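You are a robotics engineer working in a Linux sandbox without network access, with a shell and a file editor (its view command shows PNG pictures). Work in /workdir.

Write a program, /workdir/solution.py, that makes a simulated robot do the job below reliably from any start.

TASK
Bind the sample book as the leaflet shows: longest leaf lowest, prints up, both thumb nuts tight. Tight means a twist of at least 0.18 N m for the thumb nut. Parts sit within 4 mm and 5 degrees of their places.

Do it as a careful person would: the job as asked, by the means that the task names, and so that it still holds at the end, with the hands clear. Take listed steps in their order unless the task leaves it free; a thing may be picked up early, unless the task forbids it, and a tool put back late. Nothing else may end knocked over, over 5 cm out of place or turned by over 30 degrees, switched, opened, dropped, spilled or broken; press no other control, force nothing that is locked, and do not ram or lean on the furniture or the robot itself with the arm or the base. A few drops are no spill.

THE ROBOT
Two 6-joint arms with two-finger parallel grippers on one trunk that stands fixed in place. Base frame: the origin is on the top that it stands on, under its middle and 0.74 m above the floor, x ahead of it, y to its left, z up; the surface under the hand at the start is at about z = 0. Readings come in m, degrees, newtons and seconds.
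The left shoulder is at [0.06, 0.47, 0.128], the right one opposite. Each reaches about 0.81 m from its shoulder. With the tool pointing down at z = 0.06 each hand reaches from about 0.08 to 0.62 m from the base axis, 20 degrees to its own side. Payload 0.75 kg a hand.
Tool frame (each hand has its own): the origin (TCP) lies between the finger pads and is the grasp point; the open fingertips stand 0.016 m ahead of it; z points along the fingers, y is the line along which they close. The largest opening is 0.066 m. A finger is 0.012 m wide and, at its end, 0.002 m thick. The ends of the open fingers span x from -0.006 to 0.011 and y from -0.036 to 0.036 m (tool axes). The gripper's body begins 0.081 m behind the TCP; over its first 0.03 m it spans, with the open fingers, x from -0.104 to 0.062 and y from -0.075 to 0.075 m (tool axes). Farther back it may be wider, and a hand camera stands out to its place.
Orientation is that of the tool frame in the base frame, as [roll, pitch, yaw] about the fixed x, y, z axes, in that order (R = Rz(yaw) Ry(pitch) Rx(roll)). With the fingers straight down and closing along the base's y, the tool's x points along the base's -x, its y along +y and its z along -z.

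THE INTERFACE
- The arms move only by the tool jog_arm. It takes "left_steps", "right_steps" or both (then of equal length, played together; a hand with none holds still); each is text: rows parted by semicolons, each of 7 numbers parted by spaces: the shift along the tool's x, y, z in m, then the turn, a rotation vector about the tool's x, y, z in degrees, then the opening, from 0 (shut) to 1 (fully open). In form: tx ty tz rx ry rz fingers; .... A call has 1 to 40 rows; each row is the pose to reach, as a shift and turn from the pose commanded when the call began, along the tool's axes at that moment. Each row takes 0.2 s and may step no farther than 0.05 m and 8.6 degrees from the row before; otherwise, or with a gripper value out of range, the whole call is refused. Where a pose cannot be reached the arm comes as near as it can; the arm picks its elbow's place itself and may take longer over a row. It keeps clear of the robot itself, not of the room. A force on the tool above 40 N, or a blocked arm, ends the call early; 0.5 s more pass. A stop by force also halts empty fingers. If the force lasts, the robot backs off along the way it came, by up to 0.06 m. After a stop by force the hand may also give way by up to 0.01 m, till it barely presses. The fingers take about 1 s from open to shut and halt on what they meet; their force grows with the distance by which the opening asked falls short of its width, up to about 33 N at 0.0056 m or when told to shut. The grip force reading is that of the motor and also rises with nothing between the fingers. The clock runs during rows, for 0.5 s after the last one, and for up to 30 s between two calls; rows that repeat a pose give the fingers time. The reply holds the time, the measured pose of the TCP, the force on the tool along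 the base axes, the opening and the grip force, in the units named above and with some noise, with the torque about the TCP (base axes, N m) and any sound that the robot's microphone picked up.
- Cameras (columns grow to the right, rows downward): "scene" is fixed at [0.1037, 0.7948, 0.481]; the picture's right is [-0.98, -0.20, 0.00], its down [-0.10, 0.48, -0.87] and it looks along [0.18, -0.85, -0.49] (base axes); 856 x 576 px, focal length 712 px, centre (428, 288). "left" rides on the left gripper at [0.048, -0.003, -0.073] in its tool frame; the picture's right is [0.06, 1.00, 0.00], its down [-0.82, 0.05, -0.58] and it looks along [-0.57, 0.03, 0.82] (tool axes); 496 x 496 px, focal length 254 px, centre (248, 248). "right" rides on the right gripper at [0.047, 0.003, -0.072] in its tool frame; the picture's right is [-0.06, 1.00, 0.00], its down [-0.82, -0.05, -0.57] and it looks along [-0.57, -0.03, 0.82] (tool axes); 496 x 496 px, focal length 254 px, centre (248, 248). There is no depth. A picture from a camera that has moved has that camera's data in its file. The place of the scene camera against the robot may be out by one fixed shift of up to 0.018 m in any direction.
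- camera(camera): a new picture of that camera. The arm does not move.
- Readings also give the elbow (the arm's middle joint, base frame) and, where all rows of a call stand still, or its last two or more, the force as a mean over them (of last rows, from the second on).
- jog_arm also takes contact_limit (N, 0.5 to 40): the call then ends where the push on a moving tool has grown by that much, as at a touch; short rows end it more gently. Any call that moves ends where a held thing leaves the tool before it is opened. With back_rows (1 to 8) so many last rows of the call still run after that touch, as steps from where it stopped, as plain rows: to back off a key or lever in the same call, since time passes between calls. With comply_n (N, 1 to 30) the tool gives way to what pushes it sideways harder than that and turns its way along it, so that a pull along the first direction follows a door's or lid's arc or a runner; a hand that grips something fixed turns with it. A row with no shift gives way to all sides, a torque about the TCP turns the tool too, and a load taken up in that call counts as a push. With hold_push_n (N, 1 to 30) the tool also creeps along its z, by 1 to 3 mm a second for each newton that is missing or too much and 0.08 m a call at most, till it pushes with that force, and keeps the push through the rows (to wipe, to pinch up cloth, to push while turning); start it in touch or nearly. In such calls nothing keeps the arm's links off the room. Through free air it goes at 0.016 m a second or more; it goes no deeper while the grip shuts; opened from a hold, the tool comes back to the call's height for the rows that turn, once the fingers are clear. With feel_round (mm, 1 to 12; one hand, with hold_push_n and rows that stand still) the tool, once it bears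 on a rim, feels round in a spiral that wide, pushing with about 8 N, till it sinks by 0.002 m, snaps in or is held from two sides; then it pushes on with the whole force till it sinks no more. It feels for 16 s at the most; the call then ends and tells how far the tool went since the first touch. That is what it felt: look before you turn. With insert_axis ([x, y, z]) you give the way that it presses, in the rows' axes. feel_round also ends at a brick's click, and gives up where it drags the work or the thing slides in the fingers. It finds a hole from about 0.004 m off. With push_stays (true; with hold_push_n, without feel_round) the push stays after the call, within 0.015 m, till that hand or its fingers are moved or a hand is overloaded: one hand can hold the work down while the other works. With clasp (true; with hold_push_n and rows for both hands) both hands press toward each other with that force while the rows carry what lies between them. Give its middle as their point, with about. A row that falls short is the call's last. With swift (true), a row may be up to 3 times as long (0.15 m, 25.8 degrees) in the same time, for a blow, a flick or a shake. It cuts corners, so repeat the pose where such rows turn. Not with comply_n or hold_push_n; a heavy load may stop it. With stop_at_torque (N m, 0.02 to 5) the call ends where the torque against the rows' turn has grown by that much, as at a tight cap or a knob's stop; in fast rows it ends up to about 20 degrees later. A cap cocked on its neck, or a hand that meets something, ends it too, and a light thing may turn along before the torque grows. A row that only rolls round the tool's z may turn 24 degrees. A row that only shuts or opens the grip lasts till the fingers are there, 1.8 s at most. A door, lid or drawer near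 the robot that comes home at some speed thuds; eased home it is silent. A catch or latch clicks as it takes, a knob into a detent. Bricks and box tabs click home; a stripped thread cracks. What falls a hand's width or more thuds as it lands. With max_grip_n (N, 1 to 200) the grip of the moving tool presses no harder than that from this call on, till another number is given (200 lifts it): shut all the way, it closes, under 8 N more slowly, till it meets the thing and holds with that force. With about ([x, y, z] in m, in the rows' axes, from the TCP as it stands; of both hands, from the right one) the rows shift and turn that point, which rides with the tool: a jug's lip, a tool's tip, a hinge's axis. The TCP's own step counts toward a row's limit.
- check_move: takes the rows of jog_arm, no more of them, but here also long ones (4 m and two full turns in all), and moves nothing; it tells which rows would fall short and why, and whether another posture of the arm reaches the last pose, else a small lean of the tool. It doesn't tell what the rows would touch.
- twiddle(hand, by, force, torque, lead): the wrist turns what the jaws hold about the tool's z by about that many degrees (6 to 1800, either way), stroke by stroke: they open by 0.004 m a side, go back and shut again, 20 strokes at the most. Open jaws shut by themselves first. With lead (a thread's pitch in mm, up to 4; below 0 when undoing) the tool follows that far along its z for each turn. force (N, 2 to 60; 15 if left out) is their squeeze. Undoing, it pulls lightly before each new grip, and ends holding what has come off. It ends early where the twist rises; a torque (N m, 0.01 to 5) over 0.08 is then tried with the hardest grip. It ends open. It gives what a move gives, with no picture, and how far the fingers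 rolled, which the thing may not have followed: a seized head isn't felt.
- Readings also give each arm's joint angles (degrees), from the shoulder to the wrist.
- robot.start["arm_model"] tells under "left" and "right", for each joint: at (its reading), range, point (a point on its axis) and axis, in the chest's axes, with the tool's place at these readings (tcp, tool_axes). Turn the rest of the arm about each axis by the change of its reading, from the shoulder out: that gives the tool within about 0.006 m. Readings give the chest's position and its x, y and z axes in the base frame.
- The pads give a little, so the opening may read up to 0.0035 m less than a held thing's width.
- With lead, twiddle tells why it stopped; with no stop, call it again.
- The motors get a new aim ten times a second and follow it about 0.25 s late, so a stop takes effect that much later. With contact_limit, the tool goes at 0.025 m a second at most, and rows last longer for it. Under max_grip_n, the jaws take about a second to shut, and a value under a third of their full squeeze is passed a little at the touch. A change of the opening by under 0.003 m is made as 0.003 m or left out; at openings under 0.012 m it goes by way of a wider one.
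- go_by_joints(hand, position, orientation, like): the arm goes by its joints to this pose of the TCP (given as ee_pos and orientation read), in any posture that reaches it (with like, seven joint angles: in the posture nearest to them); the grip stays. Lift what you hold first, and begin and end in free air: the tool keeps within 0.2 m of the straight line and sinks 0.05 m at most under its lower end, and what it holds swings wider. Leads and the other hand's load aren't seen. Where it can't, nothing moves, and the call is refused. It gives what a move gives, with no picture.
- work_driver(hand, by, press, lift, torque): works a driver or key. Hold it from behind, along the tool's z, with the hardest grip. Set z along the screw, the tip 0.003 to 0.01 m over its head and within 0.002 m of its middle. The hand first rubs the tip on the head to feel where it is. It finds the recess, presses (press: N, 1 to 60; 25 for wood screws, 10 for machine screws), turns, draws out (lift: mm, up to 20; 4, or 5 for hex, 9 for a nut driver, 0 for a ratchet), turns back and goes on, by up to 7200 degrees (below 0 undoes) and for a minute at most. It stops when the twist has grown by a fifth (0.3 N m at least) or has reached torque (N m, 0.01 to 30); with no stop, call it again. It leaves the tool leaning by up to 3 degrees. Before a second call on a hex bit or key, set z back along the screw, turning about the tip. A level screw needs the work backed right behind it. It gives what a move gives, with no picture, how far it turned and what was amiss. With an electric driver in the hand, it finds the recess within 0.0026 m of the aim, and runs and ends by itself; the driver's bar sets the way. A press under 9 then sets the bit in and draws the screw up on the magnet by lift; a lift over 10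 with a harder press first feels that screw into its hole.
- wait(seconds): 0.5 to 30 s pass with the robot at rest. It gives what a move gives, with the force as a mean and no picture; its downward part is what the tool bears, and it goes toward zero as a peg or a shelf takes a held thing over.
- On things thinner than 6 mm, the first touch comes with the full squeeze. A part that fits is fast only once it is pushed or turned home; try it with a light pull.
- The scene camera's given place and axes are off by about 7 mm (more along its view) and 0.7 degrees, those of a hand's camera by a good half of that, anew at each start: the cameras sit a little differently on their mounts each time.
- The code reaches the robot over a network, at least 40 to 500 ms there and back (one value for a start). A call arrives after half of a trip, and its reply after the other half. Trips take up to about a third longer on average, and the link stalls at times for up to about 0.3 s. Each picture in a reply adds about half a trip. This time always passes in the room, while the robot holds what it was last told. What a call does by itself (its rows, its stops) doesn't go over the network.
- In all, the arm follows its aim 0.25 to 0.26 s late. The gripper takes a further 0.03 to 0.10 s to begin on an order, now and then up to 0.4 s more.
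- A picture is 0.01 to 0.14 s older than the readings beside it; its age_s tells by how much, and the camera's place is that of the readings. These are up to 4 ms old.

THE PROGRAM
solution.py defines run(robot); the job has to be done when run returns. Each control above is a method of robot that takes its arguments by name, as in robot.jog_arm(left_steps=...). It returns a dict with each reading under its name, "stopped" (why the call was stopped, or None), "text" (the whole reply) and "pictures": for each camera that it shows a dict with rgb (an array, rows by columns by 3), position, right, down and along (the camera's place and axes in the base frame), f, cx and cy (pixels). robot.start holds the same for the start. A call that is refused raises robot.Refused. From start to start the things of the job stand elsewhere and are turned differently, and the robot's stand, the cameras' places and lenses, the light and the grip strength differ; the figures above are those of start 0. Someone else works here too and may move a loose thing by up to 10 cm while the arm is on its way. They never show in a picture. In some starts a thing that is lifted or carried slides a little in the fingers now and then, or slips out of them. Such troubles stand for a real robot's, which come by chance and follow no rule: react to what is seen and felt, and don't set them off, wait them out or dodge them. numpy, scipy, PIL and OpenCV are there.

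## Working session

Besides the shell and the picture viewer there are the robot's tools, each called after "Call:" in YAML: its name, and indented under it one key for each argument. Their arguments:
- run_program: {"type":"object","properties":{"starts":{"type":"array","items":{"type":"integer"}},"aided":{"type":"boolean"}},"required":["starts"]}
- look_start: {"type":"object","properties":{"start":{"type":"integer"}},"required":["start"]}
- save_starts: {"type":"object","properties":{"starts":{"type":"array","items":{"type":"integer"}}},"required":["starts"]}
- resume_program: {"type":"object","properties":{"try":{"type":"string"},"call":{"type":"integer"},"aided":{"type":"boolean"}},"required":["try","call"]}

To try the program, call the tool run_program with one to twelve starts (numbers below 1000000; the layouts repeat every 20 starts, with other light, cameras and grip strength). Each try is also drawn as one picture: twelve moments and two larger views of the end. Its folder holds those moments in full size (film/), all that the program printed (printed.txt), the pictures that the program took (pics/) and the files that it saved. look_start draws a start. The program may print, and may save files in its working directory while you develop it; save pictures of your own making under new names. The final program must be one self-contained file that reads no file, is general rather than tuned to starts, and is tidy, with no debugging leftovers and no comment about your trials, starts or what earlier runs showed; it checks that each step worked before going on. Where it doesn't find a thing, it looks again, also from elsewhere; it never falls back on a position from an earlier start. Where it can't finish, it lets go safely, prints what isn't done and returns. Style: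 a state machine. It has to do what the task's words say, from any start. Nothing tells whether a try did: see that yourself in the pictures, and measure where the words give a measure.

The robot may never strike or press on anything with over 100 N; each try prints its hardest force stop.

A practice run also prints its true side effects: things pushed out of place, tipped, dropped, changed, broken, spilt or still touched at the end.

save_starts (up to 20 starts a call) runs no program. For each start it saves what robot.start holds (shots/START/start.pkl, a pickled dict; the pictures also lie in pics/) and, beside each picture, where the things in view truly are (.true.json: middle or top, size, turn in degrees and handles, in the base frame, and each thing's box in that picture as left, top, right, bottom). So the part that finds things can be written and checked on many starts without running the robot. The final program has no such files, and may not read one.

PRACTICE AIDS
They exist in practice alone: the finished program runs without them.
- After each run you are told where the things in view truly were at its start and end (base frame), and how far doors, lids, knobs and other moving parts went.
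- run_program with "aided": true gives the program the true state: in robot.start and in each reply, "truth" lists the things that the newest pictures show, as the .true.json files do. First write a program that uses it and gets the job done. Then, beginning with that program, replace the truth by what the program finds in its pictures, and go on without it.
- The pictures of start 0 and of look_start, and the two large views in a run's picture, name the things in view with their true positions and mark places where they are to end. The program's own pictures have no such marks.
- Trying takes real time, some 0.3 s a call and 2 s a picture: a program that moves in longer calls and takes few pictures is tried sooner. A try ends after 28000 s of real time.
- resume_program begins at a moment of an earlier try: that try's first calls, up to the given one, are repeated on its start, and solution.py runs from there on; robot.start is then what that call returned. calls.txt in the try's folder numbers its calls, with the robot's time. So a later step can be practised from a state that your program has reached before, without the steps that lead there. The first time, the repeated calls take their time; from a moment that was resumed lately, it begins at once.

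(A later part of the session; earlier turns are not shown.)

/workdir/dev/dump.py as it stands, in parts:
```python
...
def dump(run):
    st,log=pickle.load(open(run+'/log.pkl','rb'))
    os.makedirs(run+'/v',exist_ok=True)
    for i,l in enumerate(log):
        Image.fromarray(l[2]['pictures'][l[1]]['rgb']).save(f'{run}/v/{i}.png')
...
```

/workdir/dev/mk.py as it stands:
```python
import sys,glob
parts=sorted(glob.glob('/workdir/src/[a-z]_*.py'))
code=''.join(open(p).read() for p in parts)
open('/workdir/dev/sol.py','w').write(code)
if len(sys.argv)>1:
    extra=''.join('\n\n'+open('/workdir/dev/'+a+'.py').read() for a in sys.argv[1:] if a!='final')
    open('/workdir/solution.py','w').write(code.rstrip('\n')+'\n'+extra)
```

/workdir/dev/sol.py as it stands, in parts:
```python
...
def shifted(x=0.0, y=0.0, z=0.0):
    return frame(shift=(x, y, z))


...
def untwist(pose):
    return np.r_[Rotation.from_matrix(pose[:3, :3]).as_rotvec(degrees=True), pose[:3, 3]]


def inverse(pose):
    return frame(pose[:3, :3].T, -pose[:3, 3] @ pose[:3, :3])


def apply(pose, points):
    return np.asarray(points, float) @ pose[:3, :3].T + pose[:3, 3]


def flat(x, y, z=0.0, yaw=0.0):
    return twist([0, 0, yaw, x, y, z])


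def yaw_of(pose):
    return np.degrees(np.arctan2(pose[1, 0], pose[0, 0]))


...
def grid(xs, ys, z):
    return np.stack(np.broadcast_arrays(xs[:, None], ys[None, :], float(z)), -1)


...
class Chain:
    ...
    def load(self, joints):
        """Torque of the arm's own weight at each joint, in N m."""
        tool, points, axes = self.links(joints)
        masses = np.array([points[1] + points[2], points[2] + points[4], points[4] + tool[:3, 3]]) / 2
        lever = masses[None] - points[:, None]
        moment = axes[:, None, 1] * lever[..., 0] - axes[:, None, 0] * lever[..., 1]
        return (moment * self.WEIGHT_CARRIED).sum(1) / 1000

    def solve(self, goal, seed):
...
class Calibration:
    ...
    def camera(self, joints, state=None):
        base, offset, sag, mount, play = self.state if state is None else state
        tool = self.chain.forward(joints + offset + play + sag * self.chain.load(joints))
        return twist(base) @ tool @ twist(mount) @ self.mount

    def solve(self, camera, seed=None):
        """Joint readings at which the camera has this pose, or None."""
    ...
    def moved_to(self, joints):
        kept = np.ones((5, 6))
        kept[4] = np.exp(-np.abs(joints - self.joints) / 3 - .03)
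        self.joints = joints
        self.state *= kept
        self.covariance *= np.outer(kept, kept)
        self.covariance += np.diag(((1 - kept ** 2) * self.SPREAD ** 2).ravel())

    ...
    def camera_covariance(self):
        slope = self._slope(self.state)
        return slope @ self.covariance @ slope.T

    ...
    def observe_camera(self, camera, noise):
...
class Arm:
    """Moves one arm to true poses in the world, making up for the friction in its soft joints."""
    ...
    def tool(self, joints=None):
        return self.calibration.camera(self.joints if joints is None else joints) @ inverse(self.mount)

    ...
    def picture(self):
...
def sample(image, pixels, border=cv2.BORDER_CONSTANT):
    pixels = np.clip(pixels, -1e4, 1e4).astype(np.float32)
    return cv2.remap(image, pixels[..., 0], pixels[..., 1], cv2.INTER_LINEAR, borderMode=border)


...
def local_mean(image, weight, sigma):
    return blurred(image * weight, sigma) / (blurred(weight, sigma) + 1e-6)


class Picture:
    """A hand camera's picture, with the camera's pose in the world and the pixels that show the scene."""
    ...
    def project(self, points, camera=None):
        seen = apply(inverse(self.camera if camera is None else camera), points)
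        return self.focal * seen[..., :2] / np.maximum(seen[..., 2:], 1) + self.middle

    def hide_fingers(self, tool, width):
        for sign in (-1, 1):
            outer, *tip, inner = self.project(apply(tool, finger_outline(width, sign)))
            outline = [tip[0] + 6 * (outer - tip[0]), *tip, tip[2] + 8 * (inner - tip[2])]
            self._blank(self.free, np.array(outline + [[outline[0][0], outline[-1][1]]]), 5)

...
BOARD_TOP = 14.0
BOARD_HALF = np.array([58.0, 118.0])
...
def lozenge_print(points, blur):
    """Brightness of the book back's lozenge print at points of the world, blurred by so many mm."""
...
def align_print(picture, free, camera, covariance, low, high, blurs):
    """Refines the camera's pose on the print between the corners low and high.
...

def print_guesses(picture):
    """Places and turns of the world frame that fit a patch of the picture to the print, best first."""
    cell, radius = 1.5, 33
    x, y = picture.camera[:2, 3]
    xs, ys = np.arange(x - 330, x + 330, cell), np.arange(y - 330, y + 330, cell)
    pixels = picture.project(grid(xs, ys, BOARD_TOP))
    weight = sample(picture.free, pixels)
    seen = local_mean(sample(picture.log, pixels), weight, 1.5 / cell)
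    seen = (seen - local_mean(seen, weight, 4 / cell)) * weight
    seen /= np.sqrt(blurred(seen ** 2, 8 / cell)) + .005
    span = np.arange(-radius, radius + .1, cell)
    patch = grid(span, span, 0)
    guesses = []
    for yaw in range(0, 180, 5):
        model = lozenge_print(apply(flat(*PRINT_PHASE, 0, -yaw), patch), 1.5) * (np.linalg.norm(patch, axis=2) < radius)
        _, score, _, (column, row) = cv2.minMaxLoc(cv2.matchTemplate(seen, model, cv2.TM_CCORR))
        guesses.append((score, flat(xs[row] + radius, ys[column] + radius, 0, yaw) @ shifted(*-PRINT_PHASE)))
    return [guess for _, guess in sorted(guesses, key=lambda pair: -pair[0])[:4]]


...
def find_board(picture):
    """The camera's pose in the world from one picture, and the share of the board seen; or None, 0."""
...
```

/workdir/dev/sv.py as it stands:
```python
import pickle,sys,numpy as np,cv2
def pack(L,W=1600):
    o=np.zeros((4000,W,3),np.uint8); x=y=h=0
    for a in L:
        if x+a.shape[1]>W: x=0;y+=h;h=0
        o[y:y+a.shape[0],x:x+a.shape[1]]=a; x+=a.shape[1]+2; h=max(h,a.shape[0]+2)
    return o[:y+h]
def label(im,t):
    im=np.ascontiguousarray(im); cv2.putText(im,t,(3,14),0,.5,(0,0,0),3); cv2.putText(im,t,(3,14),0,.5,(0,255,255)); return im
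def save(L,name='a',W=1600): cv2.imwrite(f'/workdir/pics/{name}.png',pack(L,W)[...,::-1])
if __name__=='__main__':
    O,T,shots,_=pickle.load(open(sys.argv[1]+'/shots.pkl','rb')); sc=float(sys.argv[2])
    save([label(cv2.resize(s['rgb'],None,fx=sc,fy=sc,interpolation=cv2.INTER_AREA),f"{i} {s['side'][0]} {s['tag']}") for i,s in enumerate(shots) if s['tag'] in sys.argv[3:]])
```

Call:
run_program:
  starts: [21,23,25,26,27,29,30,31,32,33,37,39]
  aided: true

```text
start 21: the program ran to its end; ended at 174 s after 94 calls; force stops 0; side effects: none; picture: runs/009_start21/film.png
truly, at the start (base frame, m): blue wave leaf middle [0.38, 0.255, 0.016], turned -90.0 degrees; red fern leaf middle [0.21, -0.285, 0.016], turned -90.0 degrees; green grass leaf middle [0.208, 0.255, 0.016], turned 91.0 degrees; purple vine leaf middle [0.38, -0.275, 0.016], turned -90.0 degrees; yellow lozenge leaf middle [0.295, 0.215, 0.016], turned -90.0 degrees; grey scroll leaf middle [0.302, -0.39, 0.016], turned -88.0 degrees; pink blossom leaf middle [0.296, -0.24, 0.016], turned 95.0 degrees; cream title leaf middle [0.298, 0.346, 0.016], turned -88.0 degrees; binding bar middle [0.427, -0.046, 0.005], turned 0.0 degrees; spacer collar middle [0.344, -0.085, 0.012], turned 132.0 degrees; spacer collar middle [0.058, -0.267, 0.012], turned 123.0 degrees; thumb nut middle [0.349, 0.089, 0.007], turned 49.0 degrees; thumb nut middle [0.139, -0.075, 0.007], turned 51.0 degrees; sample book back middle [0.255, -0.02, 0.028], turned -90.0 degrees; sample book leaflet middle [0.607, 0.071, 0.133], turned -92.0 degrees
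truly, at the end (base frame, m): blue wave leaf middle [0.38, 0.255, 0.016], turned -90.0 degrees; red fern leaf middle [0.21, -0.285, 0.016], turned -90.0 degrees; green grass leaf middle [0.208, 0.255, 0.016], turned 91.0 degrees; purple vine leaf middle [0.38, -0.275, 0.016], turned -90.0 degrees; yellow lozenge leaf middle [0.295, 0.215, 0.016], turned -90.0 degrees; grey scroll leaf middle [0.302, -0.39, 0.016], turned -88.0 degrees; pink blossom leaf middle [0.296, -0.24, 0.016], turned 95.0 degrees; cream title leaf middle [0.298, 0.346, 0.016], turned -88.0 degrees; binding bar middle [0.427, -0.046, 0.005], turned 0.0 degrees; spacer collar middle [0.344, -0.085, 0.012], turned 132.0 degrees; spacer collar middle [0.058, -0.267, 0.012], turned 123.0 degrees; thumb nut middle [0.349, 0.089, 0.007], turned 49.0 degrees; thumb nut middle [0.139, -0.075, 0.007], turned 51.0 degrees

start 23: the program ran to its end; ended at 192 s after 90 calls; force stops 0; side effects: none; picture: runs/009_start23/film.png
truly, at the start (base frame, m): blue wave leaf middle [0.43, 0.205, 0.016], turned -90.0 degrees; red fern leaf middle [0.26, -0.335, 0.016], turned -90.0 degrees; green grass leaf middle [0.259, 0.187, 0.016], turned 90.0 degrees; purple vine leaf middle [0.421, -0.354, 0.016], turned -87.0 degrees; yellow lozenge leaf middle [0.34, 0.177, 0.016], turned -89.0 degrees; grey scroll leaf middle [0.345, -0.445, 0.016], turned -90.0 degrees; pink blossom leaf middle [0.345, -0.298, 0.016], turned 90.0 degrees; cream title leaf middle [0.345, 0.311, 0.016], turned -90.0 degrees; binding bar middle [0.484, -0.108, 0.005], turned 28.0 degrees; spacer collar middle [0.401, -0.157, 0.012], turned 169.0 degrees; spacer collar middle [0.12, -0.262, 0.012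], turned -12.0 degrees; thumb nut middle [0.497, 0.081, 0.007], turned -76.0 degrees; thumb nut middle [0.206, -0.15, 0.007], turned -174.0 degrees; sample book back middle [0.305, -0.07, 0.028], turned -90.0 degrees; sample book leaflet middle [0.652, -0.153, 0.133], turned -91.0 degrees
truly, at the end (base frame, m): blue wave leaf middle [0.43, 0.205, 0.016], turned -90.0 degrees; red fern leaf middle [0.26, -0.335, 0.016], turned -90.0 degrees; green grass leaf middle [0.259, 0.187, 0.016], turned 90.0 degrees; purple vine leaf middle [0.421, -0.354, 0.016], turned -87.0 degrees; yellow lozenge leaf middle [0.34, 0.177, 0.016], turned -89.0 degrees; grey scroll leaf middle [0.345, -0.445, 0.016], turned -90.0 degrees; pink blossom leaf middle [0.345, -0.298, 0.016], turned 90.0 degrees; cream title leaf middle [0.345, 0.311, 0.016], turned -90.0 degrees; binding bar middle [0.484, -0.108, 0.005], turned 28.0 degrees; spacer collar middle [0.401, -0.157, 0.012], turned 169.0 degrees; spacer collar middle [0.12, -0.262, 0.012], turned -12.0 degrees; thumb nut middle [0.497, 0.081, 0.007], turned -76.0 degrees; thumb nut middle [0.206, -0.15, 0.007], turned -174.0 degrees; sample book back middle [0.305, -0.07, 0.028], turned -90.0 degrees

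start 25: the program ran to its end; ended at 162 s after 94 calls; force stops 0; side effects: none; picture: runs/009_start25/film.png
truly, at the start (base frame, m): blue wave leaf middle [0.325, 0.266, 0.016], turned -92.0 degrees; red fern leaf middle [0.16, -0.285, 0.016], turned -90.0 degrees; green grass leaf middle [0.171, 0.269, 0.016], turned 91.0 degrees; purple vine leaf middle [0.332, -0.309, 0.016], turned -94.0 degrees; yellow lozenge leaf middle [0.245, 0.215, 0.016], turned -90.0 degrees; grey scroll leaf middle [0.246, -0.387, 0.016], turned -91.0 degrees; pink blossom leaf middle [0.245, -0.248, 0.016], turned 90.0 degrees; cream title leaf middle [0.245, 0.361, 0.016], turned -90.0 degrees; binding bar middle [0.346, -0.08, 0.005], turned 54.0 degrees; spacer collar middle [0.339, -0.164, 0.012], turned -87.0 degrees; spacer collar middle [0.091, -0.009, 0.012], turned -2.0 degrees; thumb nut middle [0.307, 0.057, 0.007], turned 162.0 degrees; thumb nut middle [0.366, -0.497, 0.007], turned 149.0 degrees; sample book back middle [0.205, -0.02, 0.028], turned -90.0 degrees; sample book leaflet middle [0.545, 0.061, 0.133], turned -92.0 degrees
truly, at the end (base frame, m): blue wave leaf middle [0.325, 0.266, 0.016], turned -92.0 degrees; red fern leaf middle [0.16, -0.285, 0.016], turned -90.0 degrees; green grass leaf middle [0.171, 0.269, 0.016], turned 91.0 degrees; purple vine leaf middle [0.332, -0.309, 0.016], turned -94.0 degrees; yellow lozenge leaf middle [0.245, 0.215, 0.016], turned -90.0 degrees; grey scroll leaf middle [0.246, -0.387, 0.016], turned -91.0 degrees; pink blossom leaf middle [0.245, -0.248, 0.016], turned 90.0 degrees; cream title leaf middle [0.245, 0.361, 0.016], turned -90.0 degrees; binding bar middle [0.346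, -0.08, 0.005], turned 54.0 degrees; spacer collar middle [0.339, -0.164, 0.012], turned -87.0 degrees; spacer collar middle [0.091, -0.009, 0.012], turned -2.0 degrees; thumb nut middle [0.307, 0.057, 0.007], turned 162.0 degrees; thumb nut middle [0.366, -0.497, 0.007], turned 149.0 degrees

start 26: the program crashed; ended at 78 s after 43 calls; force stops 0; side effects: none; picture: runs/009_start26/film.png
truly, at the start (base frame, m): blue wave leaf middle [0.425, 0.231, 0.016], turned -89.0 degrees; red fern leaf middle [0.26, -0.335, 0.016], turned -90.0 degrees; green grass leaf middle [0.26, 0.19, 0.016], turned 90.0 degrees; purple vine leaf middle [0.43, -0.325, 0.016], turned -90.0 degrees; yellow lozenge leaf middle [0.345, 0.165, 0.016], turned -90.0 degrees; grey scroll leaf middle [0.35, -0.449, 0.016], turned -89.0 degrees; pink blossom leaf middle [0.344, -0.309, 0.016], turned 96.0 degrees; cream title leaf middle [0.345, 0.311, 0.016], turned -90.0 degrees; binding bar middle [0.45, -0.054, 0.005], turned 137.0 degrees; spacer collar middle [0.501, 0.025, 0.012], turned -174.0 degrees; spacer collar middle [0.181, 0.176, 0.012], turned -28.0 degrees; thumb nut middle [0.456, 0.055, 0.007], turned 92.0 degrees; thumb nut middle [0.479, -0.182, 0.007], turned 61.0 degrees; sample book back middle [0.305, -0.07, 0.028], turned -90.0 degrees; sample book leaflet middle [0.657, -0.085, 0.133], turned -89.0 degrees
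truly, at the end (base frame, m): blue wave leaf middle [0.425, 0.231, 0.016], turned -89.0 degrees; red fern leaf middle [0.26, -0.335, 0.016], turned -90.0 degrees; green grass leaf middle [0.26, 0.19, 0.016], turned 90.0 degrees; purple vine leaf middle [0.43, -0.325, 0.016], turned -90.0 degrees; yellow lozenge leaf middle [0.345, 0.165, 0.016], turned -90.0 degrees; grey scroll leaf middle [0.35, -0.449, 0.016], turned -89.0 degrees; pink blossom leaf middle [0.344, -0.309, 0.016], turned 96.0 degrees; cream title leaf middle [0.345, 0.311, 0.016], turned -90.0 degrees; binding bar middle [0.45, -0.054, 0.005], turned 137.0 degrees; spacer collar middle [0.501, 0.025, 0.012], turned -174.0 degrees; spacer collar middle [0.181, 0.176, 0.012], turned -28.0 degrees; thumb nut middle [0.456, 0.055, 0.007], turned 92.0 degrees; thumb nut middle [0.479, -0.182, 0.007], turned 61.0 degrees; sample book back middle [0.305, -0.07, 0.028], turned -90.0 degrees; sample book leaflet middle [0.657, -0.085, 0.133], turned -89.0 degrees
Traceback (most recent call last):
  File "solution.py", line 674, in run
    snap(a,'hover',t); a.line(shifted(z=70)@goal,40); break
                       ~~~~~~^^^^^^^^^^^^^^^^^^^^^^^
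  File "solution.py", line 323, in line
    raise Trouble(f"a pose is out of the {self.side} arm's reach")
<run_path>.Trouble: a pose is out of the left arm's reach

start 27: the program ran to its end; ended at 161 s after 88 calls; force stops 0; side effects: none; picture: runs/009_start27/film.png
truly, at the start (base frame, m): blue wave leaf middle [0.43, 0.305, 0.016], turned -90.0 degrees; red fern leaf middle [0.262, -0.239, 0.016], turned -87.0 degrees; green grass leaf middle [0.261, 0.316, 0.016], turned 85.0 degrees; purple vine leaf middle [0.429, -0.246, 0.016], turned -90.0 degrees; yellow lozenge leaf middle [0.346, 0.274, 0.016], turned -94.0 degrees; grey scroll leaf middle [0.34, -0.36, 0.016], turned -88.0 degrees; pink blossom leaf middle [0.343, -0.206, 0.016], turned 89.0 degrees; cream title leaf middle [0.346, 0.409, 0.016], turned -92.0 degrees; binding bar middle [0.498, 0.092, 0.005], turned -170.0 degrees; spacer collar middle [0.438, -0.078, 0.012], turned 16.0 degrees; thumb nut middle [0.568, 0.282, 0.007], turned -112.0 degrees; thumb nut middle [0.417, 0.104, 0.007], turned -121.0 degrees; sample book back middle [0.305, 0.03, 0.028], turned -90.0 degrees; sample book leaflet middle [0.64, 0.014, 0.133], turned -88.0 degrees
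truly, at the end (base frame, m): blue wave leaf middle [0.43, 0.305, 0.016], turned -90.0 degrees; red fern leaf middle [0.262, -0.239, 0.016], turned -87.0 degrees; green grass leaf middle [0.261, 0.316, 0.016], turned 85.0 degrees; purple vine leaf middle [0.429, -0.246, 0.016], turned -90.0 degrees; yellow lozenge leaf middle [0.346, 0.274, 0.016], turned -94.0 degrees; grey scroll leaf middle [0.34, -0.36, 0.016], turned -88.0 degrees; pink blossom leaf middle [0.343, -0.206, 0.016], turned 89.0 degrees; cream title leaf middle [0.346, 0.409, 0.016], turned -92.0 degrees; binding bar middle [0.498, 0.092, 0.005], turned -170.0 degrees; spacer collar middle [0.168, 0.149, 0.012], turned 89.0 degrees; spacer collar middle [0.438, -0.078, 0.012], turned 16.0 degrees; thumb nut middle [0.568, 0.282, 0.007], turned -112.0 degrees; thumb nut middle [0.417, 0.104, 0.007], turned -121.0 degrees

start 29: the program ran to its end; ended at 158 s after 87 calls; force stops 0; side effects: none; picture: runs/009_start29/film.png
truly, at the start (base frame, m): blue wave leaf middle [0.319, 0.251, 0.016], turned -90.0 degrees; red fern leaf middle [0.16, -0.285, 0.016], turned -90.0 degrees; green grass leaf middle [0.158, 0.231, 0.016], turned 93.0 degrees; purple vine leaf middle [0.331, -0.274, 0.016], turned -94.0 degrees; yellow lozenge leaf middle [0.245, 0.215, 0.016], turned -90.0 degrees; grey scroll leaf middle [0.245, -0.395, 0.016], turned -90.0 degrees; pink blossom leaf middle [0.243, -0.24, 0.016], turned 92.0 degrees; cream title leaf middle [0.245, 0.361, 0.016], turned -90.0 degrees; binding bar middle [0.408, 0.033, 0.005], turned 176.0 degrees; spacer collar middle [0.108, -0.08, 0.012], turned -38.0 degrees; spacer collar middle [0.035, 0.1, 0.012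], turned 158.0 degrees; thumb nut middle [0.092, 0.054, 0.007], turned -111.0 degrees; thumb nut middle [0.035, -0.168, 0.007], turned 95.0 degrees
truly, at the end (base frame, m): blue wave leaf middle [0.319, 0.251, 0.016], turned -90.0 degrees; red fern leaf middle [0.16, -0.285, 0.016], turned -90.0 degrees; green grass leaf middle [0.158, 0.231, 0.016], turned 93.0 degrees; purple vine leaf middle [0.331, -0.274, 0.016], turned -94.0 degrees; yellow lozenge leaf middle [0.245, 0.215, 0.016], turned -90.0 degrees; grey scroll leaf middle [0.245, -0.395, 0.016], turned -90.0 degrees; pink blossom leaf middle [0.243, -0.24, 0.016], turned 92.0 degrees; cream title leaf middle [0.245, 0.361, 0.016], turned -90.0 degrees; binding bar middle [0.408, 0.033, 0.005], turned 176.0 degrees; spacer collar middle [0.108, -0.08, 0.012], turned -38.0 degrees; spacer collar middle [0.035, 0.1, 0.012], turned 158.0 degrees; thumb nut middle [0.092, 0.054, 0.007], turned -111.0 degrees; thumb nut middle [0.035, -0.168, 0.007], turned 95.0 degrees

start 30: the program ran to its end; ended at 183 s after 98 calls; force stops 0; side effects: none; picture: runs/009_start30/film.png
truly, at the start (base frame, m): blue wave leaf middle [0.317, 0.309, 0.016], turned -92.0 degrees; red fern leaf middle [0.16, -0.235, 0.016], turned -90.0 degrees; green grass leaf middle [0.167, 0.286, 0.016], turned 91.0 degrees; purple vine leaf middle [0.322, -0.239, 0.016], turned -86.0 degrees; yellow lozenge leaf middle [0.245, 0.265, 0.016], turned -90.0 degrees; grey scroll leaf middle [0.245, -0.345, 0.016], turned -90.0 degrees; pink blossom leaf middle [0.24, -0.186, 0.016], turned 89.0 degrees; cream title leaf middle [0.245, 0.411, 0.016], turned -90.0 degrees; binding bar middle [0.373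, -0.056, 0.005], turned 161.0 degrees; spacer collar middle [0.401, 0.114, 0.012], turned -159.0 degrees; spacer collar middle [0.4, 0.167, 0.012], turned 155.0 degrees; thumb nut middle [0.325, 0.134, 0.007], turned -59.0 degrees; thumb nut middle [0.321, 0.034, 0.007], turned -73.0 degrees; sample book back middle [0.205, 0.03, 0.028], turned -90.0 degrees; sample book leaflet middle [0.547, -0.002, 0.133], turned -89.0 degrees
truly, at the end (base frame, m): blue wave leaf middle [0.317, 0.309, 0.016], turned -92.0 degrees; red fern leaf middle [0.16, -0.235, 0.016], turned -90.0 degrees; green grass leaf middle [0.167, 0.286, 0.016], turned 91.0 degrees; purple vine leaf middle [0.322, -0.239, 0.016], turned -86.0 degrees; yellow lozenge leaf middle [0.245, 0.265, 0.016], turned -90.0 degrees; grey scroll leaf middle [0.245, -0.345, 0.016], turned -90.0 degrees; pink blossom leaf middle [0.24, -0.186, 0.016], turned 89.0 degrees; cream title leaf middle [0.245, 0.411, 0.016], turned -90.0 degrees; binding bar middle [0.373, -0.056, 0.005], turned 161.0 degrees; thumb nut middle [0.325, 0.134, 0.007], turned -59.0 degrees; thumb nut middle [0.321, 0.034, 0.007], turned -73.0 degrees

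start 31: the program ran to its end; ended at 189 s after 88 calls; force stops 0; side effects: none; picture: runs/009_start31/film.png
truly, at the start (base frame, m): blue wave leaf middle [0.372, 0.215, 0.016], turned -88.0 degrees; red fern leaf middle [0.21, -0.335, 0.016], turned -90.0 degrees; green grass leaf middle [0.215, 0.193, 0.016], turned 95.0 degrees; purple vine leaf middle [0.386, -0.312, 0.016], turned -89.0 degrees; yellow lozenge leaf middle [0.295, 0.165, 0.016], turned -90.0 degrees; grey scroll leaf middle [0.295, -0.434, 0.016], turned -89.0 degrees; pink blossom leaf middle [0.293, -0.302, 0.016], turned 89.0 degrees; cream title leaf middle [0.295, 0.311, 0.016], turned -90.0 degrees; binding bar middle [0.443, 0.004, 0.005], turned 20.0 degrees; spacer collar middle [0.379, 0.042, 0.012], turned 63.0 degrees; spacer collar middle [0.464, -0.301, 0.012], turned -131.0 degrees; thumb nut middle [0.507, 0.153, 0.007], turned -152.0 degrees; thumb nut middle [0.369, -0.1, 0.007], turned -32.0 degrees; sample book back middle [0.255, -0.07, 0.028], turned -90.0 degrees; sample book leaflet middle [0.614, -0.138, 0.133], turned -88.0 degrees
truly, at the end (base frame, m): blue wave leaf middle [0.372, 0.215, 0.016], turned -88.0 degrees; red fern leaf middle [0.21, -0.335, 0.016], turned -90.0 degrees; green grass leaf middle [0.215, 0.193, 0.016], turned 95.0 degrees; purple vine leaf middle [0.386, -0.312, 0.016], turned -89.0 degrees; yellow lozenge leaf middle [0.295, 0.165, 0.016], turned -90.0 degrees; grey scroll leaf middle [0.295, -0.434, 0.016], turned -89.0 degrees; pink blossom leaf middle [0.293, -0.302, 0.016], turned 89.0 degrees; cream title leaf middle [0.295, 0.311, 0.016], turned -90.0 degrees; binding bar middle [0.443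, 0.004, 0.005], turned 20.0 degrees; spacer collar middle [0.379, 0.042, 0.012], turned 63.0 degrees; spacer collar middle [0.464, -0.301, 0.012], turned -131.0 degrees; thumb nut middle [0.369, -0.1, 0.007], turned -32.0 degrees; sample book back middle [0.255, -0.07, 0.028], turned -90.0 degrees

start 32: the program crashed; ended at 98 s after 43 calls; force stops 0; side effects: none; picture: runs/009_start32/film.png
truly, at the start (base frame, m): blue wave leaf middle [0.429, 0.367, 0.016], turned -93.0 degrees; red fern leaf middle [0.26, -0.185, 0.016], turned -90.0 degrees; green grass leaf middle [0.264, 0.336, 0.016], turned 88.0 degrees; purple vine leaf middle [0.428, -0.179, 0.016], turned -95.0 degrees; yellow lozenge leaf middle [0.349, 0.314, 0.016], turned -90.0 degrees; grey scroll leaf middle [0.341, -0.306, 0.016], turned -88.0 degrees; pink blossom leaf middle [0.346, -0.167, 0.016], turned 89.0 degrees; cream title leaf middle [0.349, 0.445, 0.016], turned -86.0 degrees; binding bar middle [0.502, -0.073, 0.005], turned 31.0 degrees; spacer collar middle [0.444, 0.027, 0.012], turned -30.0 degrees; spacer collar middle [0.415, 0.094, 0.012], turned 141.0 degrees; thumb nut middle [0.427, 0.173, 0.007], turned 167.0 degrees; thumb nut middle [0.187, 0.055, 0.007], turned -56.0 degrees; sample book back middle [0.305, 0.08, 0.028], turned -90.0 degrees; sample book leaflet middle [0.66, 0.113, 0.133], turned -89.0 degrees
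truly, at the end (base frame, m): blue wave leaf middle [0.429, 0.367, 0.016], turned -93.0 degrees; red fern leaf middle [0.26, -0.185, 0.016], turned -90.0 degrees; green grass leaf middle [0.264, 0.336, 0.016], turned 88.0 degrees; purple vine leaf middle [0.428, -0.179, 0.016], turned -95.0 degrees; yellow lozenge leaf middle [0.349, 0.314, 0.016], turned -90.0 degrees; grey scroll leaf middle [0.341, -0.306, 0.016], turned -88.0 degrees; pink blossom leaf middle [0.346, -0.167, 0.016], turned 89.0 degrees; cream title leaf middle [0.349, 0.445, 0.016], turned -86.0 degrees; binding bar middle [0.502, -0.073, 0.005], turned 31.0 degrees; spacer collar middle [0.444, 0.027, 0.012], turned -30.0 degrees; spacer collar middle [0.415, 0.094, 0.012], turned 141.0 degrees; thumb nut middle [0.427, 0.173, 0.007], turned 167.0 degrees; thumb nut middle [0.187, 0.055, 0.007], turned -56.0 degrees; sample book back middle [0.305, 0.08, 0.028], turned -90.0 degrees; sample book leaflet middle [0.66, 0.113, 0.133], turned -89.0 degrees
Traceback (most recent call last):
  File "solution.py", line 674, in run
    snap(a,'hover',t); a.line(shifted(z=70)@goal,40); break
                       ~~~~~~^^^^^^^^^^^^^^^^^^^^^^^
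  File "solution.py", line 323, in line
    raise Trouble(f"a pose is out of the {self.side} arm's reach")
<run_path>.Trouble: a pose is out of the left arm's reach

start 33: the program ran to its end; ended at 199 s after 94 calls; force stops 0; side effects: none; picture: runs/009_start33/film.png
truly, at the start (base frame, m): blue wave leaf middle [0.375, 0.316, 0.016], turned -87.0 degrees; red fern leaf middle [0.21, -0.235, 0.016], turned -90.0 degrees; green grass leaf middle [0.216, 0.311, 0.016], turned 86.0 degrees; purple vine leaf middle [0.38, -0.251, 0.016], turned -88.0 degrees; yellow lozenge leaf middle [0.298, 0.278, 0.016], turned -91.0 degrees; grey scroll leaf middle [0.295, -0.345, 0.016], turned -90.0 degrees; pink blossom leaf middle [0.293, -0.186, 0.016], turned 90.0 degrees; cream title leaf middle [0.295, 0.411, 0.016], turned -90.0 degrees; binding bar middle [0.108, -0.072, 0.005], turned -1.0 degrees; spacer collar middle [0.435, 0.127, 0.012], turned -52.0 degrees; spacer collar middle [0.129, -0.167, 0.012], turned 54.0 degrees; thumb nut middle [0.378, 0.147, 0.007], turned -133.0 degrees; thumb nut middle [0.455, -0.271, 0.007], turned 123.0 degrees; sample book back middle [0.255, 0.03, 0.028], turned -90.0 degrees; sample book leaflet middle [0.594, -0.016, 0.133], turned -90.0 degrees
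truly, at the end (base frame, m): blue wave leaf middle [0.375, 0.316, 0.016], turned -87.0 degrees; red fern leaf middle [0.21, -0.235, 0.016], turned -90.0 degrees; green grass leaf middle [0.216, 0.311, 0.016], turned 86.0 degrees; purple vine leaf middle [0.38, -0.251, 0.016], turned -88.0 degrees; yellow lozenge leaf middle [0.298, 0.278, 0.016], turned -91.0 degrees; grey scroll leaf middle [0.295, -0.345, 0.016], turned -90.0 degrees; pink blossom leaf middle [0.293, -0.186, 0.016], turned 90.0 degrees; cream title leaf middle [0.295, 0.411, 0.016], turned -90.0 degrees; binding bar middle [0.108, -0.072, 0.005], turned -1.0 degrees; spacer collar middle [0.435, 0.127, 0.012], turned -52.0 degrees; spacer collar middle [0.129, -0.167, 0.012], turned 54.0 degrees; thumb nut middle [0.378, 0.147, 0.007], turned -133.0 degrees; thumb nut middle [0.455, -0.271, 0.007], turned 123.0 degrees

start 37: the program crashed; ended at 180 s after 86 calls; force stops 0; side effects: none; picture: runs/009_start37/film.png
truly, at the start (base frame, m): blue wave leaf middle [0.43, 0.305, 0.016], turned -90.0 degrees; red fern leaf middle [0.26, -0.235, 0.016], turned -90.0 degrees; green grass leaf middle [0.26, 0.285, 0.016], turned 92.0 degrees; purple vine leaf middle [0.426, -0.27, 0.016], turned -83.0 degrees; yellow lozenge leaf middle [0.342, 0.271, 0.016], turned -91.0 degrees; grey scroll leaf middle [0.343, -0.343, 0.016], turned -94.0 degrees; pink blossom leaf middle [0.345, -0.198, 0.016], turned 90.0 degrees; cream title leaf middle [0.342, 0.403, 0.016], turned -84.0 degrees; binding bar middle [0.502, 0.216, 0.005], turned -179.0 degrees; spacer collar middle [0.529, -0.032, 0.012], turned -74.0 degrees; thumb nut middle [0.407, -0.016, 0.007], turned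 -18.0 degrees; thumb nut middle [0.408, 0.066, 0.007], turned -15.0 degrees; sample book back middle [0.305, 0.03, 0.028], turned -90.0 degrees; sample book leaflet middle [0.671, -0.008, 0.133], turned -90.0 degrees
truly, at the end (base frame, m): blue wave leaf middle [0.43, 0.305, 0.016], turned -90.0 degrees; red fern leaf middle [0.26, -0.235, 0.016], turned -90.0 degrees; green grass leaf middle [0.26, 0.285, 0.016], turned 92.0 degrees; purple vine leaf middle [0.426, -0.27, 0.016], turned -83.0 degrees; yellow lozenge leaf middle [0.342, 0.271, 0.016], turned -91.0 degrees; grey scroll leaf middle [0.343, -0.343, 0.016], turned -94.0 degrees; pink blossom leaf middle [0.345, -0.198, 0.016], turned 90.0 degrees; cream title leaf middle [0.342, 0.403, 0.016], turned -84.0 degrees; binding bar middle [0.502, 0.216, 0.005], turned -179.0 degrees; spacer collar middle [0.529, -0.032, 0.012], turned -74.0 degrees; thumb nut middle [0.407, -0.016, 0.007], turned -18.0 degrees; thumb nut middle [0.408, 0.066, 0.007], turned -15.0 degrees; sample book back middle [0.305, 0.03, 0.028], turned -90.0 degrees; sample book leaflet middle [0.671, -0.008, 0.133], turned -90.0 degrees
Traceback (most recent call last):
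  File "solution.py", line 674, in run
    snap(a,'hover',t); a.line(shifted(z=70)@goal,40); break
                       ~~~~~~^^^^^^^^^^^^^^^^^^^^^^^
  File "solution.py", line 323, in line
    raise Trouble(f"a pose is out of the {self.side} arm's reach")
<run_path>.Trouble: a pose is out of the right arm's reach

start 39: the program crashed; ended at 81 s after 45 calls; force stops 0; side effects: none; picture: runs/009_start39/film.png
truly, at the start (base frame, m): blue wave leaf middle [0.378, 0.214, 0.016], turned -92.0 degrees; red fern leaf middle [0.209, -0.346, 0.016], turned -91.0 degrees; green grass leaf middle [0.219, 0.201, 0.016], turned 89.0 degrees; purple vine leaf middle [0.385, -0.345, 0.016], turned -89.0 degrees; yellow lozenge leaf middle [0.295, 0.165, 0.016], turned -90.0 degrees; grey scroll leaf middle [0.303, -0.438, 0.016], turned -90.0 degrees; pink blossom leaf middle [0.295, -0.298, 0.016], turned 90.0 degrees; cream title leaf middle [0.3, 0.298, 0.016], turned -90.0 degrees; binding bar middle [0.36, -0.046, 0.005], turned 17.0 degrees; spacer collar middle [0.453, -0.233, 0.012], turned 65.0 degrees; spacer collar middle [0.482, -0.348, 0.012], turned -16.0 degrees; thumb nut middle [0.108, 0.078, 0.007], turned -105.0 degrees; thumb nut middle [0.459, 0.046, 0.007], turned 148.0 degrees; sample book back middle [0.255, -0.07, 0.028], turned -90.0 degrees; sample book leaflet middle [0.602, -0.105, 0.133], turned -88.0 degrees
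truly, at the end (base frame, m): blue wave leaf middle [0.378, 0.214, 0.016], turned -92.0 degrees; red fern leaf middle [0.209, -0.346, 0.016], turned -91.0 degrees; green grass leaf middle [0.219, 0.201, 0.016], turned 89.0 degrees; purple vine leaf middle [0.385, -0.345, 0.016], turned -89.0 degrees; yellow lozenge leaf middle [0.295, 0.165, 0.016], turned -90.0 degrees; grey scroll leaf middle [0.303, -0.438, 0.016], turned -90.0 degrees; pink blossom leaf middle [0.295, -0.298, 0.016], turned 90.0 degrees; cream title leaf middle [0.3, 0.298, 0.016], turned -90.0 degrees; binding bar middle [0.36, -0.046, 0.005], turned 17.0 degrees; spacer collar middle [0.453, -0.233, 0.012], turned 65.0 degrees; spacer collar middle [0.482, -0.348, 0.012], turned -16.0 degrees; thumb nut middle [0.108, 0.078, 0.007], turned -105.0 degrees; thumb nut middle [0.459, 0.046, 0.007], turned 148.0 degrees; sample book leaflet middle [0.602, -0.105, 0.133], turned -88.0 degrees; sample book back middle [0.255, -0.07, 0.028], turned -90.0 degrees
Traceback (most recent call last):
  File "solution.py", line 674, in run
    snap(a,'hover',t); a.line(shifted(z=70)@goal,40); break
                       ~~~~~~^^^^^^^^^^^^^^^^^^^^^^^
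  File "solution.py", line 323, in line
    raise Trouble(f"a pose is out of the {self.side} arm's reach")
<run_path>.Trouble: a pose is out of the left arm's reach
```

```bash
cd /workdir; for d in runs/009*; do echo $d $(grep share $d/log.txt | cut -c1-16 | tr '\n' ' ') $(grep ' book ' $d/log.txt | awk '{printf "%d ",$3/1000}') $(grep -c unreach $d/log.txt); done; cd dev; python3 - <<'E'
from sv import *
import glob
L=[]
for d in sorted(glob.glob('../runs/009*/shots.pkl')):
    O,T,shots,_=pickle.load(open(d,'rb'))
    S=[s for s in shots if s['tag']=='survey']
    for s in [S[1],S[3],S[-4],S[-2]][::1]: L.append(label(cv2.resize(s['rgb'],None,fx=.53,fy=.53,interpolation=cv2.INTER_AREA),d[17:19]+s['side'][0]))
save(L[:30])
E
```

```text
runs/009_start21 left share 0.912 right share 0.93 24 23 18 24 25 0 0 0 0
runs/009_start23 left share 0.891 right share 0.85 18 24 25 23 17 24 2
runs/009_start25 left share 0.907 right share 0.79 24 22 18 24 25 23 17 24 0
runs/009_start26 left share 0.860 right share 0.88 0 0 25 0 0 0 3
runs/009_start27 left share 0.864 right share 0.89 23 22 18 24 21 2 24 1
runs/009_start29 left share 0.896 right share 0.89 23 22 18 24 0 0 1 0 0
runs/009_start30 left share 0.907 right share 0.90 23 0 0 0 0 0 17 24 0
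runs/009_start31 left share 0.895 right share 0.92 0 0 0 25 0 0 0 1
runs/009_start32 left share 0.914 right share 0.86 24 22 18 24 0 0 3
runs/009_start33 left share 0.921 right share 0.91 0 0 0 0 25 24 17 24 0
runs/009_start37 left share 0.873 right share 0.88 23 22 18 23 0 0 0 2
runs/009_start39 left share 0.901 right share 0.94 23 18 24 25 24 18 24 2
```

View /workdir/pics/a.png

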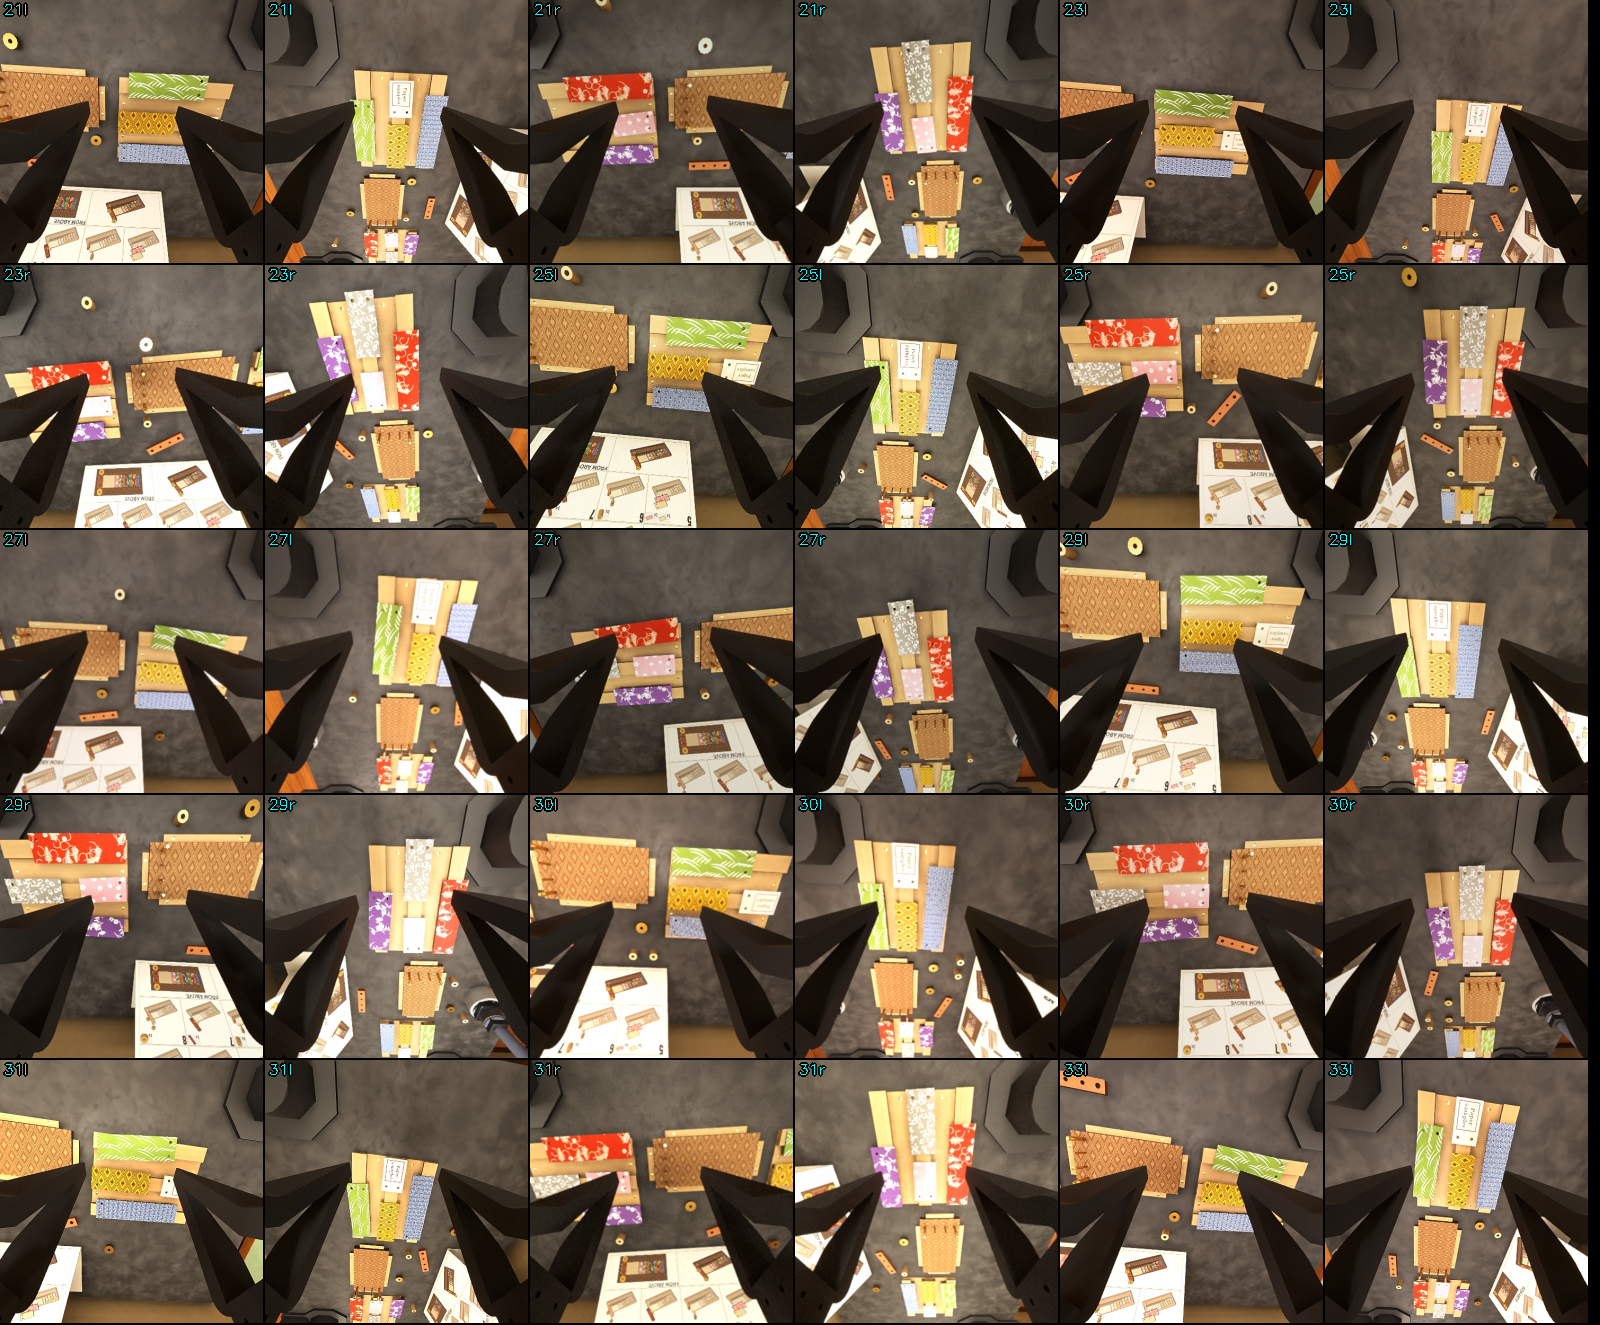

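```bash
cd /workdir; python3 - <<'E'
s=open('src/c_vision.py').read()
s=s.replace('''def print_guesses(picture):''','''def slide_onto_print(picture, free, reach):
    """The camera's pose, shifted by up to reach to where the picture best matches the print."""
    cell, pad = 1.0, int(reach)
    xs, ys = (np.arange(-half - pad, half + pad, cell) for half in BOARD_HALF)
    points = grid(xs, ys, BOARD_TOP)
    pixels = picture.project(points[pad:-pad, pad:-pad])
    weight = (sample(free, pixels) > .99).astype(np.float32)
    seen = local_mean(sample(picture.log, pixels), weight, 1)
    seen = np.clip(seen - local_mean(seen, weight, 4), -.15, .15) * weight
    column, row = cv2.minMaxLoc(cv2.matchTemplate(lozenge_print(points, 1), seen, cv2.TM_CCORR))[3]
    return shifted(row - pad, column - pad) @ picture.camera


def print_guesses(picture):''')
open('src/c_vision.py','w').write(s)
E
python3 dev/mk.py; cd dev; cat > r1.py <<'E'
from sol import *
import pickle,glob,time
np.set_printoptions(suppress=True,linewidth=160,precision=1)
class R: pass
out=[]
for d in ['../runs/006_start2/']+[x[:-9] for x in sorted(glob.glob('../runs/009*/shots.pkl'))]:
    O,T,shots,_=pickle.load(open(d+'shots.pkl','rb')); r=R(); r.start=pickle.load(open(d+'calls.pkl','rb'))[2]
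    for h in('left','right'):
        a=Arm(r,h); K=a.calibration; S=[s for s in shots if s['side']==h]; msg=''
        def pic(s):
            a.joints=s['joints']; K.moved_to(s['joints']); p=Picture(dict(rgb=s['rgb'],f=253.9,cx=248,cy=248),K.camera(s['joints'])); p.hide_fingers(a.tool(),s['width']); return p
        for s in S:
            if s['tag'] not in('first','book','survey'): continue
            p=pic(s)
            if s['tag']!='survey':
                cam,share=find_board(p)
                if cam is None: msg+=' none'; continue
            if s['tag']=='first':
                yaw=yaw_of(cam@inverse(p.camera)); sh=cam[:3,3]-apply(flat(0,0,0,yaw),p.camera[:3,3]); K.state[0]=[0,0,yaw,sh[0],sh[1],0]
            C=K.camera_covariance()
            if s['tag']=='survey': cam=slide_onto_print(p,p.free,7); share=0
            cam,H,area=align_print(p,p.free,cam,C*4,2-BOARD_HALF,BOARD_HALF-2,(1.5,.8,.4))
            N=np.linalg.inv(H+1e-6*np.eye(6))+np.diag(np.square([.03,.03,.03,.1,.1,.1])); e=untwist(cam@inverse(K.camera(s['joints']))); m=np.sqrt(e@np.linalg.solve(C+N,e))
            msg+=' %s%.2f/%d/%.1f'%(s['tag'][0],share,area/1000,m)
            if area>4000 and m<8: K.observe_camera(cam,N)
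        print(d[-3:-1],h[0],msg,K.state[1],K.state[0,3:]+O)
        for s in S: K.state[4]=0; s['camera']=K.camera(s['joints'])
    out.append(dict(name=d[-3:-1],O=O,T=T,shots=shots))
pickle.dump(out,open('data1.pkl','wb'))
E
export OMP_NUM_THREADS=1 OPENBLAS_NUM_THREADS=1; time python3 r1.py
```

```text
t2 l  f0.84/21/1.8 b0.83/22/1.1 b0.77/20/0.9 b0.88/22/1.3 s0.00/21/1.6 s0.00/0/1.6 s0.00/0/0.0 s0.00/19/1.2 s0.00/4/1.2 s0.00/4/0.8 [-0.3 -0.9 -0.1  2.5  1.8 -1.4] [ 9.8  3.5 -0.5]
t2 r  f0.87/22/0.2 b0.83/21/1.4 b0.92/24/1.1 b0.64/16/1.0 b0.74/19/0.8 s0.00/21/1.4 s0.00/15/1.9 s0.00/0/0.2 s0.00/23/0.9 s0.00/19/0.6 s0.00/17/1.9 [ 0.5  0.3 -0.3  0.9 -0.3  1.4] [ 7.1 -0.9  0.4]
21 l  f0.91/23/0.6 b0.93/24/1.0 b0.88/23/1.4 b0.69/18/0.7 b0.91/24/0.8 s0.00/12/0.7 s0.00/15/0.6 s0.00/2/1.1 s0.00/18/3.0 s0.00/4/0.5 [-0.6 -0.4 -0.5  0.2  0.6 -0.8] [-4.1  1.8  1.1]
21 r  f0.94/24/2.5 b0.94/25/0.9 b0.86/22/1.3 b0.62/16/0.9 b0.90/23/0.6 s0.00/16/0.5 s0.00/13/0.6 s0.00/5/1.1 s0.00/13/1.9 s0.00/7/0.8 [ 0.6  0.3 -0.5 -4.8  0.9  1.7] [-3.9  3.1  1.1]
23 l  f0.89/22/2.0 b0.68/18/1.5 b0.92/24/0.7 s0.00/4/0.6 s0.00/6/0.5 s0.00/0/0.4 s0.00/15/1.7 s0.00/5/0.7 [ 0.3  0.1 -0.4  4.1  0.8  0.6] [15.2  4.1  2.1]
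23 r  f0.85/23/2.8 b0.95/25/0.9 b0.87/23/1.5 b0.67/17/0.8 b0.92/24/0.7 s0.00/20/0.8 s0.00/13/0.7 s0.00/10/1.3 s0.00/15/2.6 s0.00/15/0.9 [ 0.  -0.3 -0.8  5.5 -0.8  0.1] [ 9.2 -5.   0.4]
25 l  f0.91/22/1.8 b0.93/24/1.2 b0.86/22/0.8 b0.70/18/1.2 b0.91/24/1.1 s0.00/12/0.4 s0.00/21/1.3 s0.00/0/1.3 s0.00/18/3.0 s0.00/7/0.9 [-0.  -0.  -0.5  3.4 -1.4 -0.4] [4.4 4.  0.6]
25 r  f0.80/21/3.1 b0.95/25/1.3 b0.87/23/1.2 b0.66/17/1.0 b0.93/24/1.0 s0.00/17/1.2 s0.00/22/0.4 s0.00/3/1.2 s0.00/14/1.8 s0.00/11/0.9 [ 0.   0.2 -0.6 -6.2 -0.  -0.6] [-18.7   1.5   0.8]
27 l  f0.86/20/0.6 b0.93/23/1.6 b0.86/22/1.0 b0.70/18/1.1 b0.92/24/1.0 s0.00/17/0.7 s0.00/10/0.8 s0.00/8/2.2 s0.00/8/2.0 s0.00/13/0.7 [-1.  -0.1 -0.6  0.9 -0.4 -1.8] [-8.5  4.3  1.1]
27 r  f0.90/22/1.6 b0.82/21/1.0 b0.65/17/1.4 b0.91/24/0.5 s0.00/9/0.7 s0.00/4/1.1 s0.00/1/1.2 s0.00/9/2.4 s0.00/2/0.7 [ 1.6 -0.6  0.2  3.5  0.2  1.7] [23.6 -1.7  0.2]
29 l  f0.90/21/0.2 b0.93/23/1.1 b0.86/22/0.9 b0.69/18/1.3 b0.92/24/0.7 s0.00/12/0.8 s0.00/22/0.5 s0.00/0/0.9 s0.00/16/1.0 s0.00/8/0.6 [-0.1 -0.  -0.3 -0.4  0.2 -1.7] [-0.8  1.2  0.5]
29 r  f0.90/23/0.7 b0.94/25/2.1 b0.86/22/2.0 b0.64/17/1.0 b0.89/23/0.6 s0.00/14/0.9 s0.00/21/1.0 s0.00/1/1.5 s0.00/14/2.9 s0.00/7/0.9 [-1.   0.3 -0.6  0.5 -0.4 -4.1] [-7.1 -3.  -0.1]
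30 l  f0.91/21/1.0 b0.92/23/1.0 b0.84/22/1.4 b0.71/19/0.9 b0.92/24/0.6 s0.00/18/0.8 s0.00/22/0.6 s0.00/3/0.9 s0.00/8/2.5 s0.00/11/0.3 [-0.6  0.5 -1.   1.7  0.7 -1.4] [0.6 4.6 0.8]
30 r  f0.90/23/0.8 b0.94/25/1.5 b0.88/23/1.2 b0.64/17/1.1 b0.93/24/0.9 s0.00/9/1.0 s0.00/17/0.8 s0.00/0/1.1 s0.00/10/1.2 s0.00/4/0.6 [-0.6 -0.2  0.   0.7 -0.8 -2.5] [-5.  -0.6 -0.8]
31 l  f0.90/22/1.3 b0.79/21/2.0 b0.67/17/1.4 b0.91/24/0.6 s0.00/7/1.3 s0.00/13/1.2 s0.00/0/0.0 s0.00/16/2.3 s0.00/2/0.9 [ 1.7 -0.6  0.1  2.9  1.2  3.6] [26.5  2.3  1.2]
31 r  f0.93/23/2.2 b0.93/25/1.2 b0.86/22/1.8 b0.71/18/0.9 b0.93/24/1.2 s0.00/21/0.7 s0.00/17/1.2 s0.00/9/1.6 s0.00/6/1.8 s0.00/11/0.4 [-1.3 -0.1 -0.4  3.9 -0.2 -3.2] [-1.  -3.6  2.4]
33 l  f0.92/23/3.7 b0.93/24/3.0 b0.83/22/1.2 b0.69/18/1.2 b0.93/24/1.4 s0.00/20/1.1 s0.00/16/1.4 s0.00/10/2.9 s0.00/20/1.4 s0.00/12/0.6 [ 0.4  0.6 -0.4 -5.8  1.   6.7] [-7.4 -2.9  0. ]
33 r  f0.91/23/1.8 b0.94/25/1.4 b0.91/24/1.1 b0.67/17/0.7 b0.93/24/0.4 s0.00/12/0.7 s0.00/13/0.9 s0.00/1/2.0 s0.00/9/4.3 s0.00/3/1.3 [-0.1 -0.5 -0.  -3.7  0.   0.3] [-9.2  3.1 -0. ]
real	1m34.986s
user	1m30.298s
sys	0m3.690s
```

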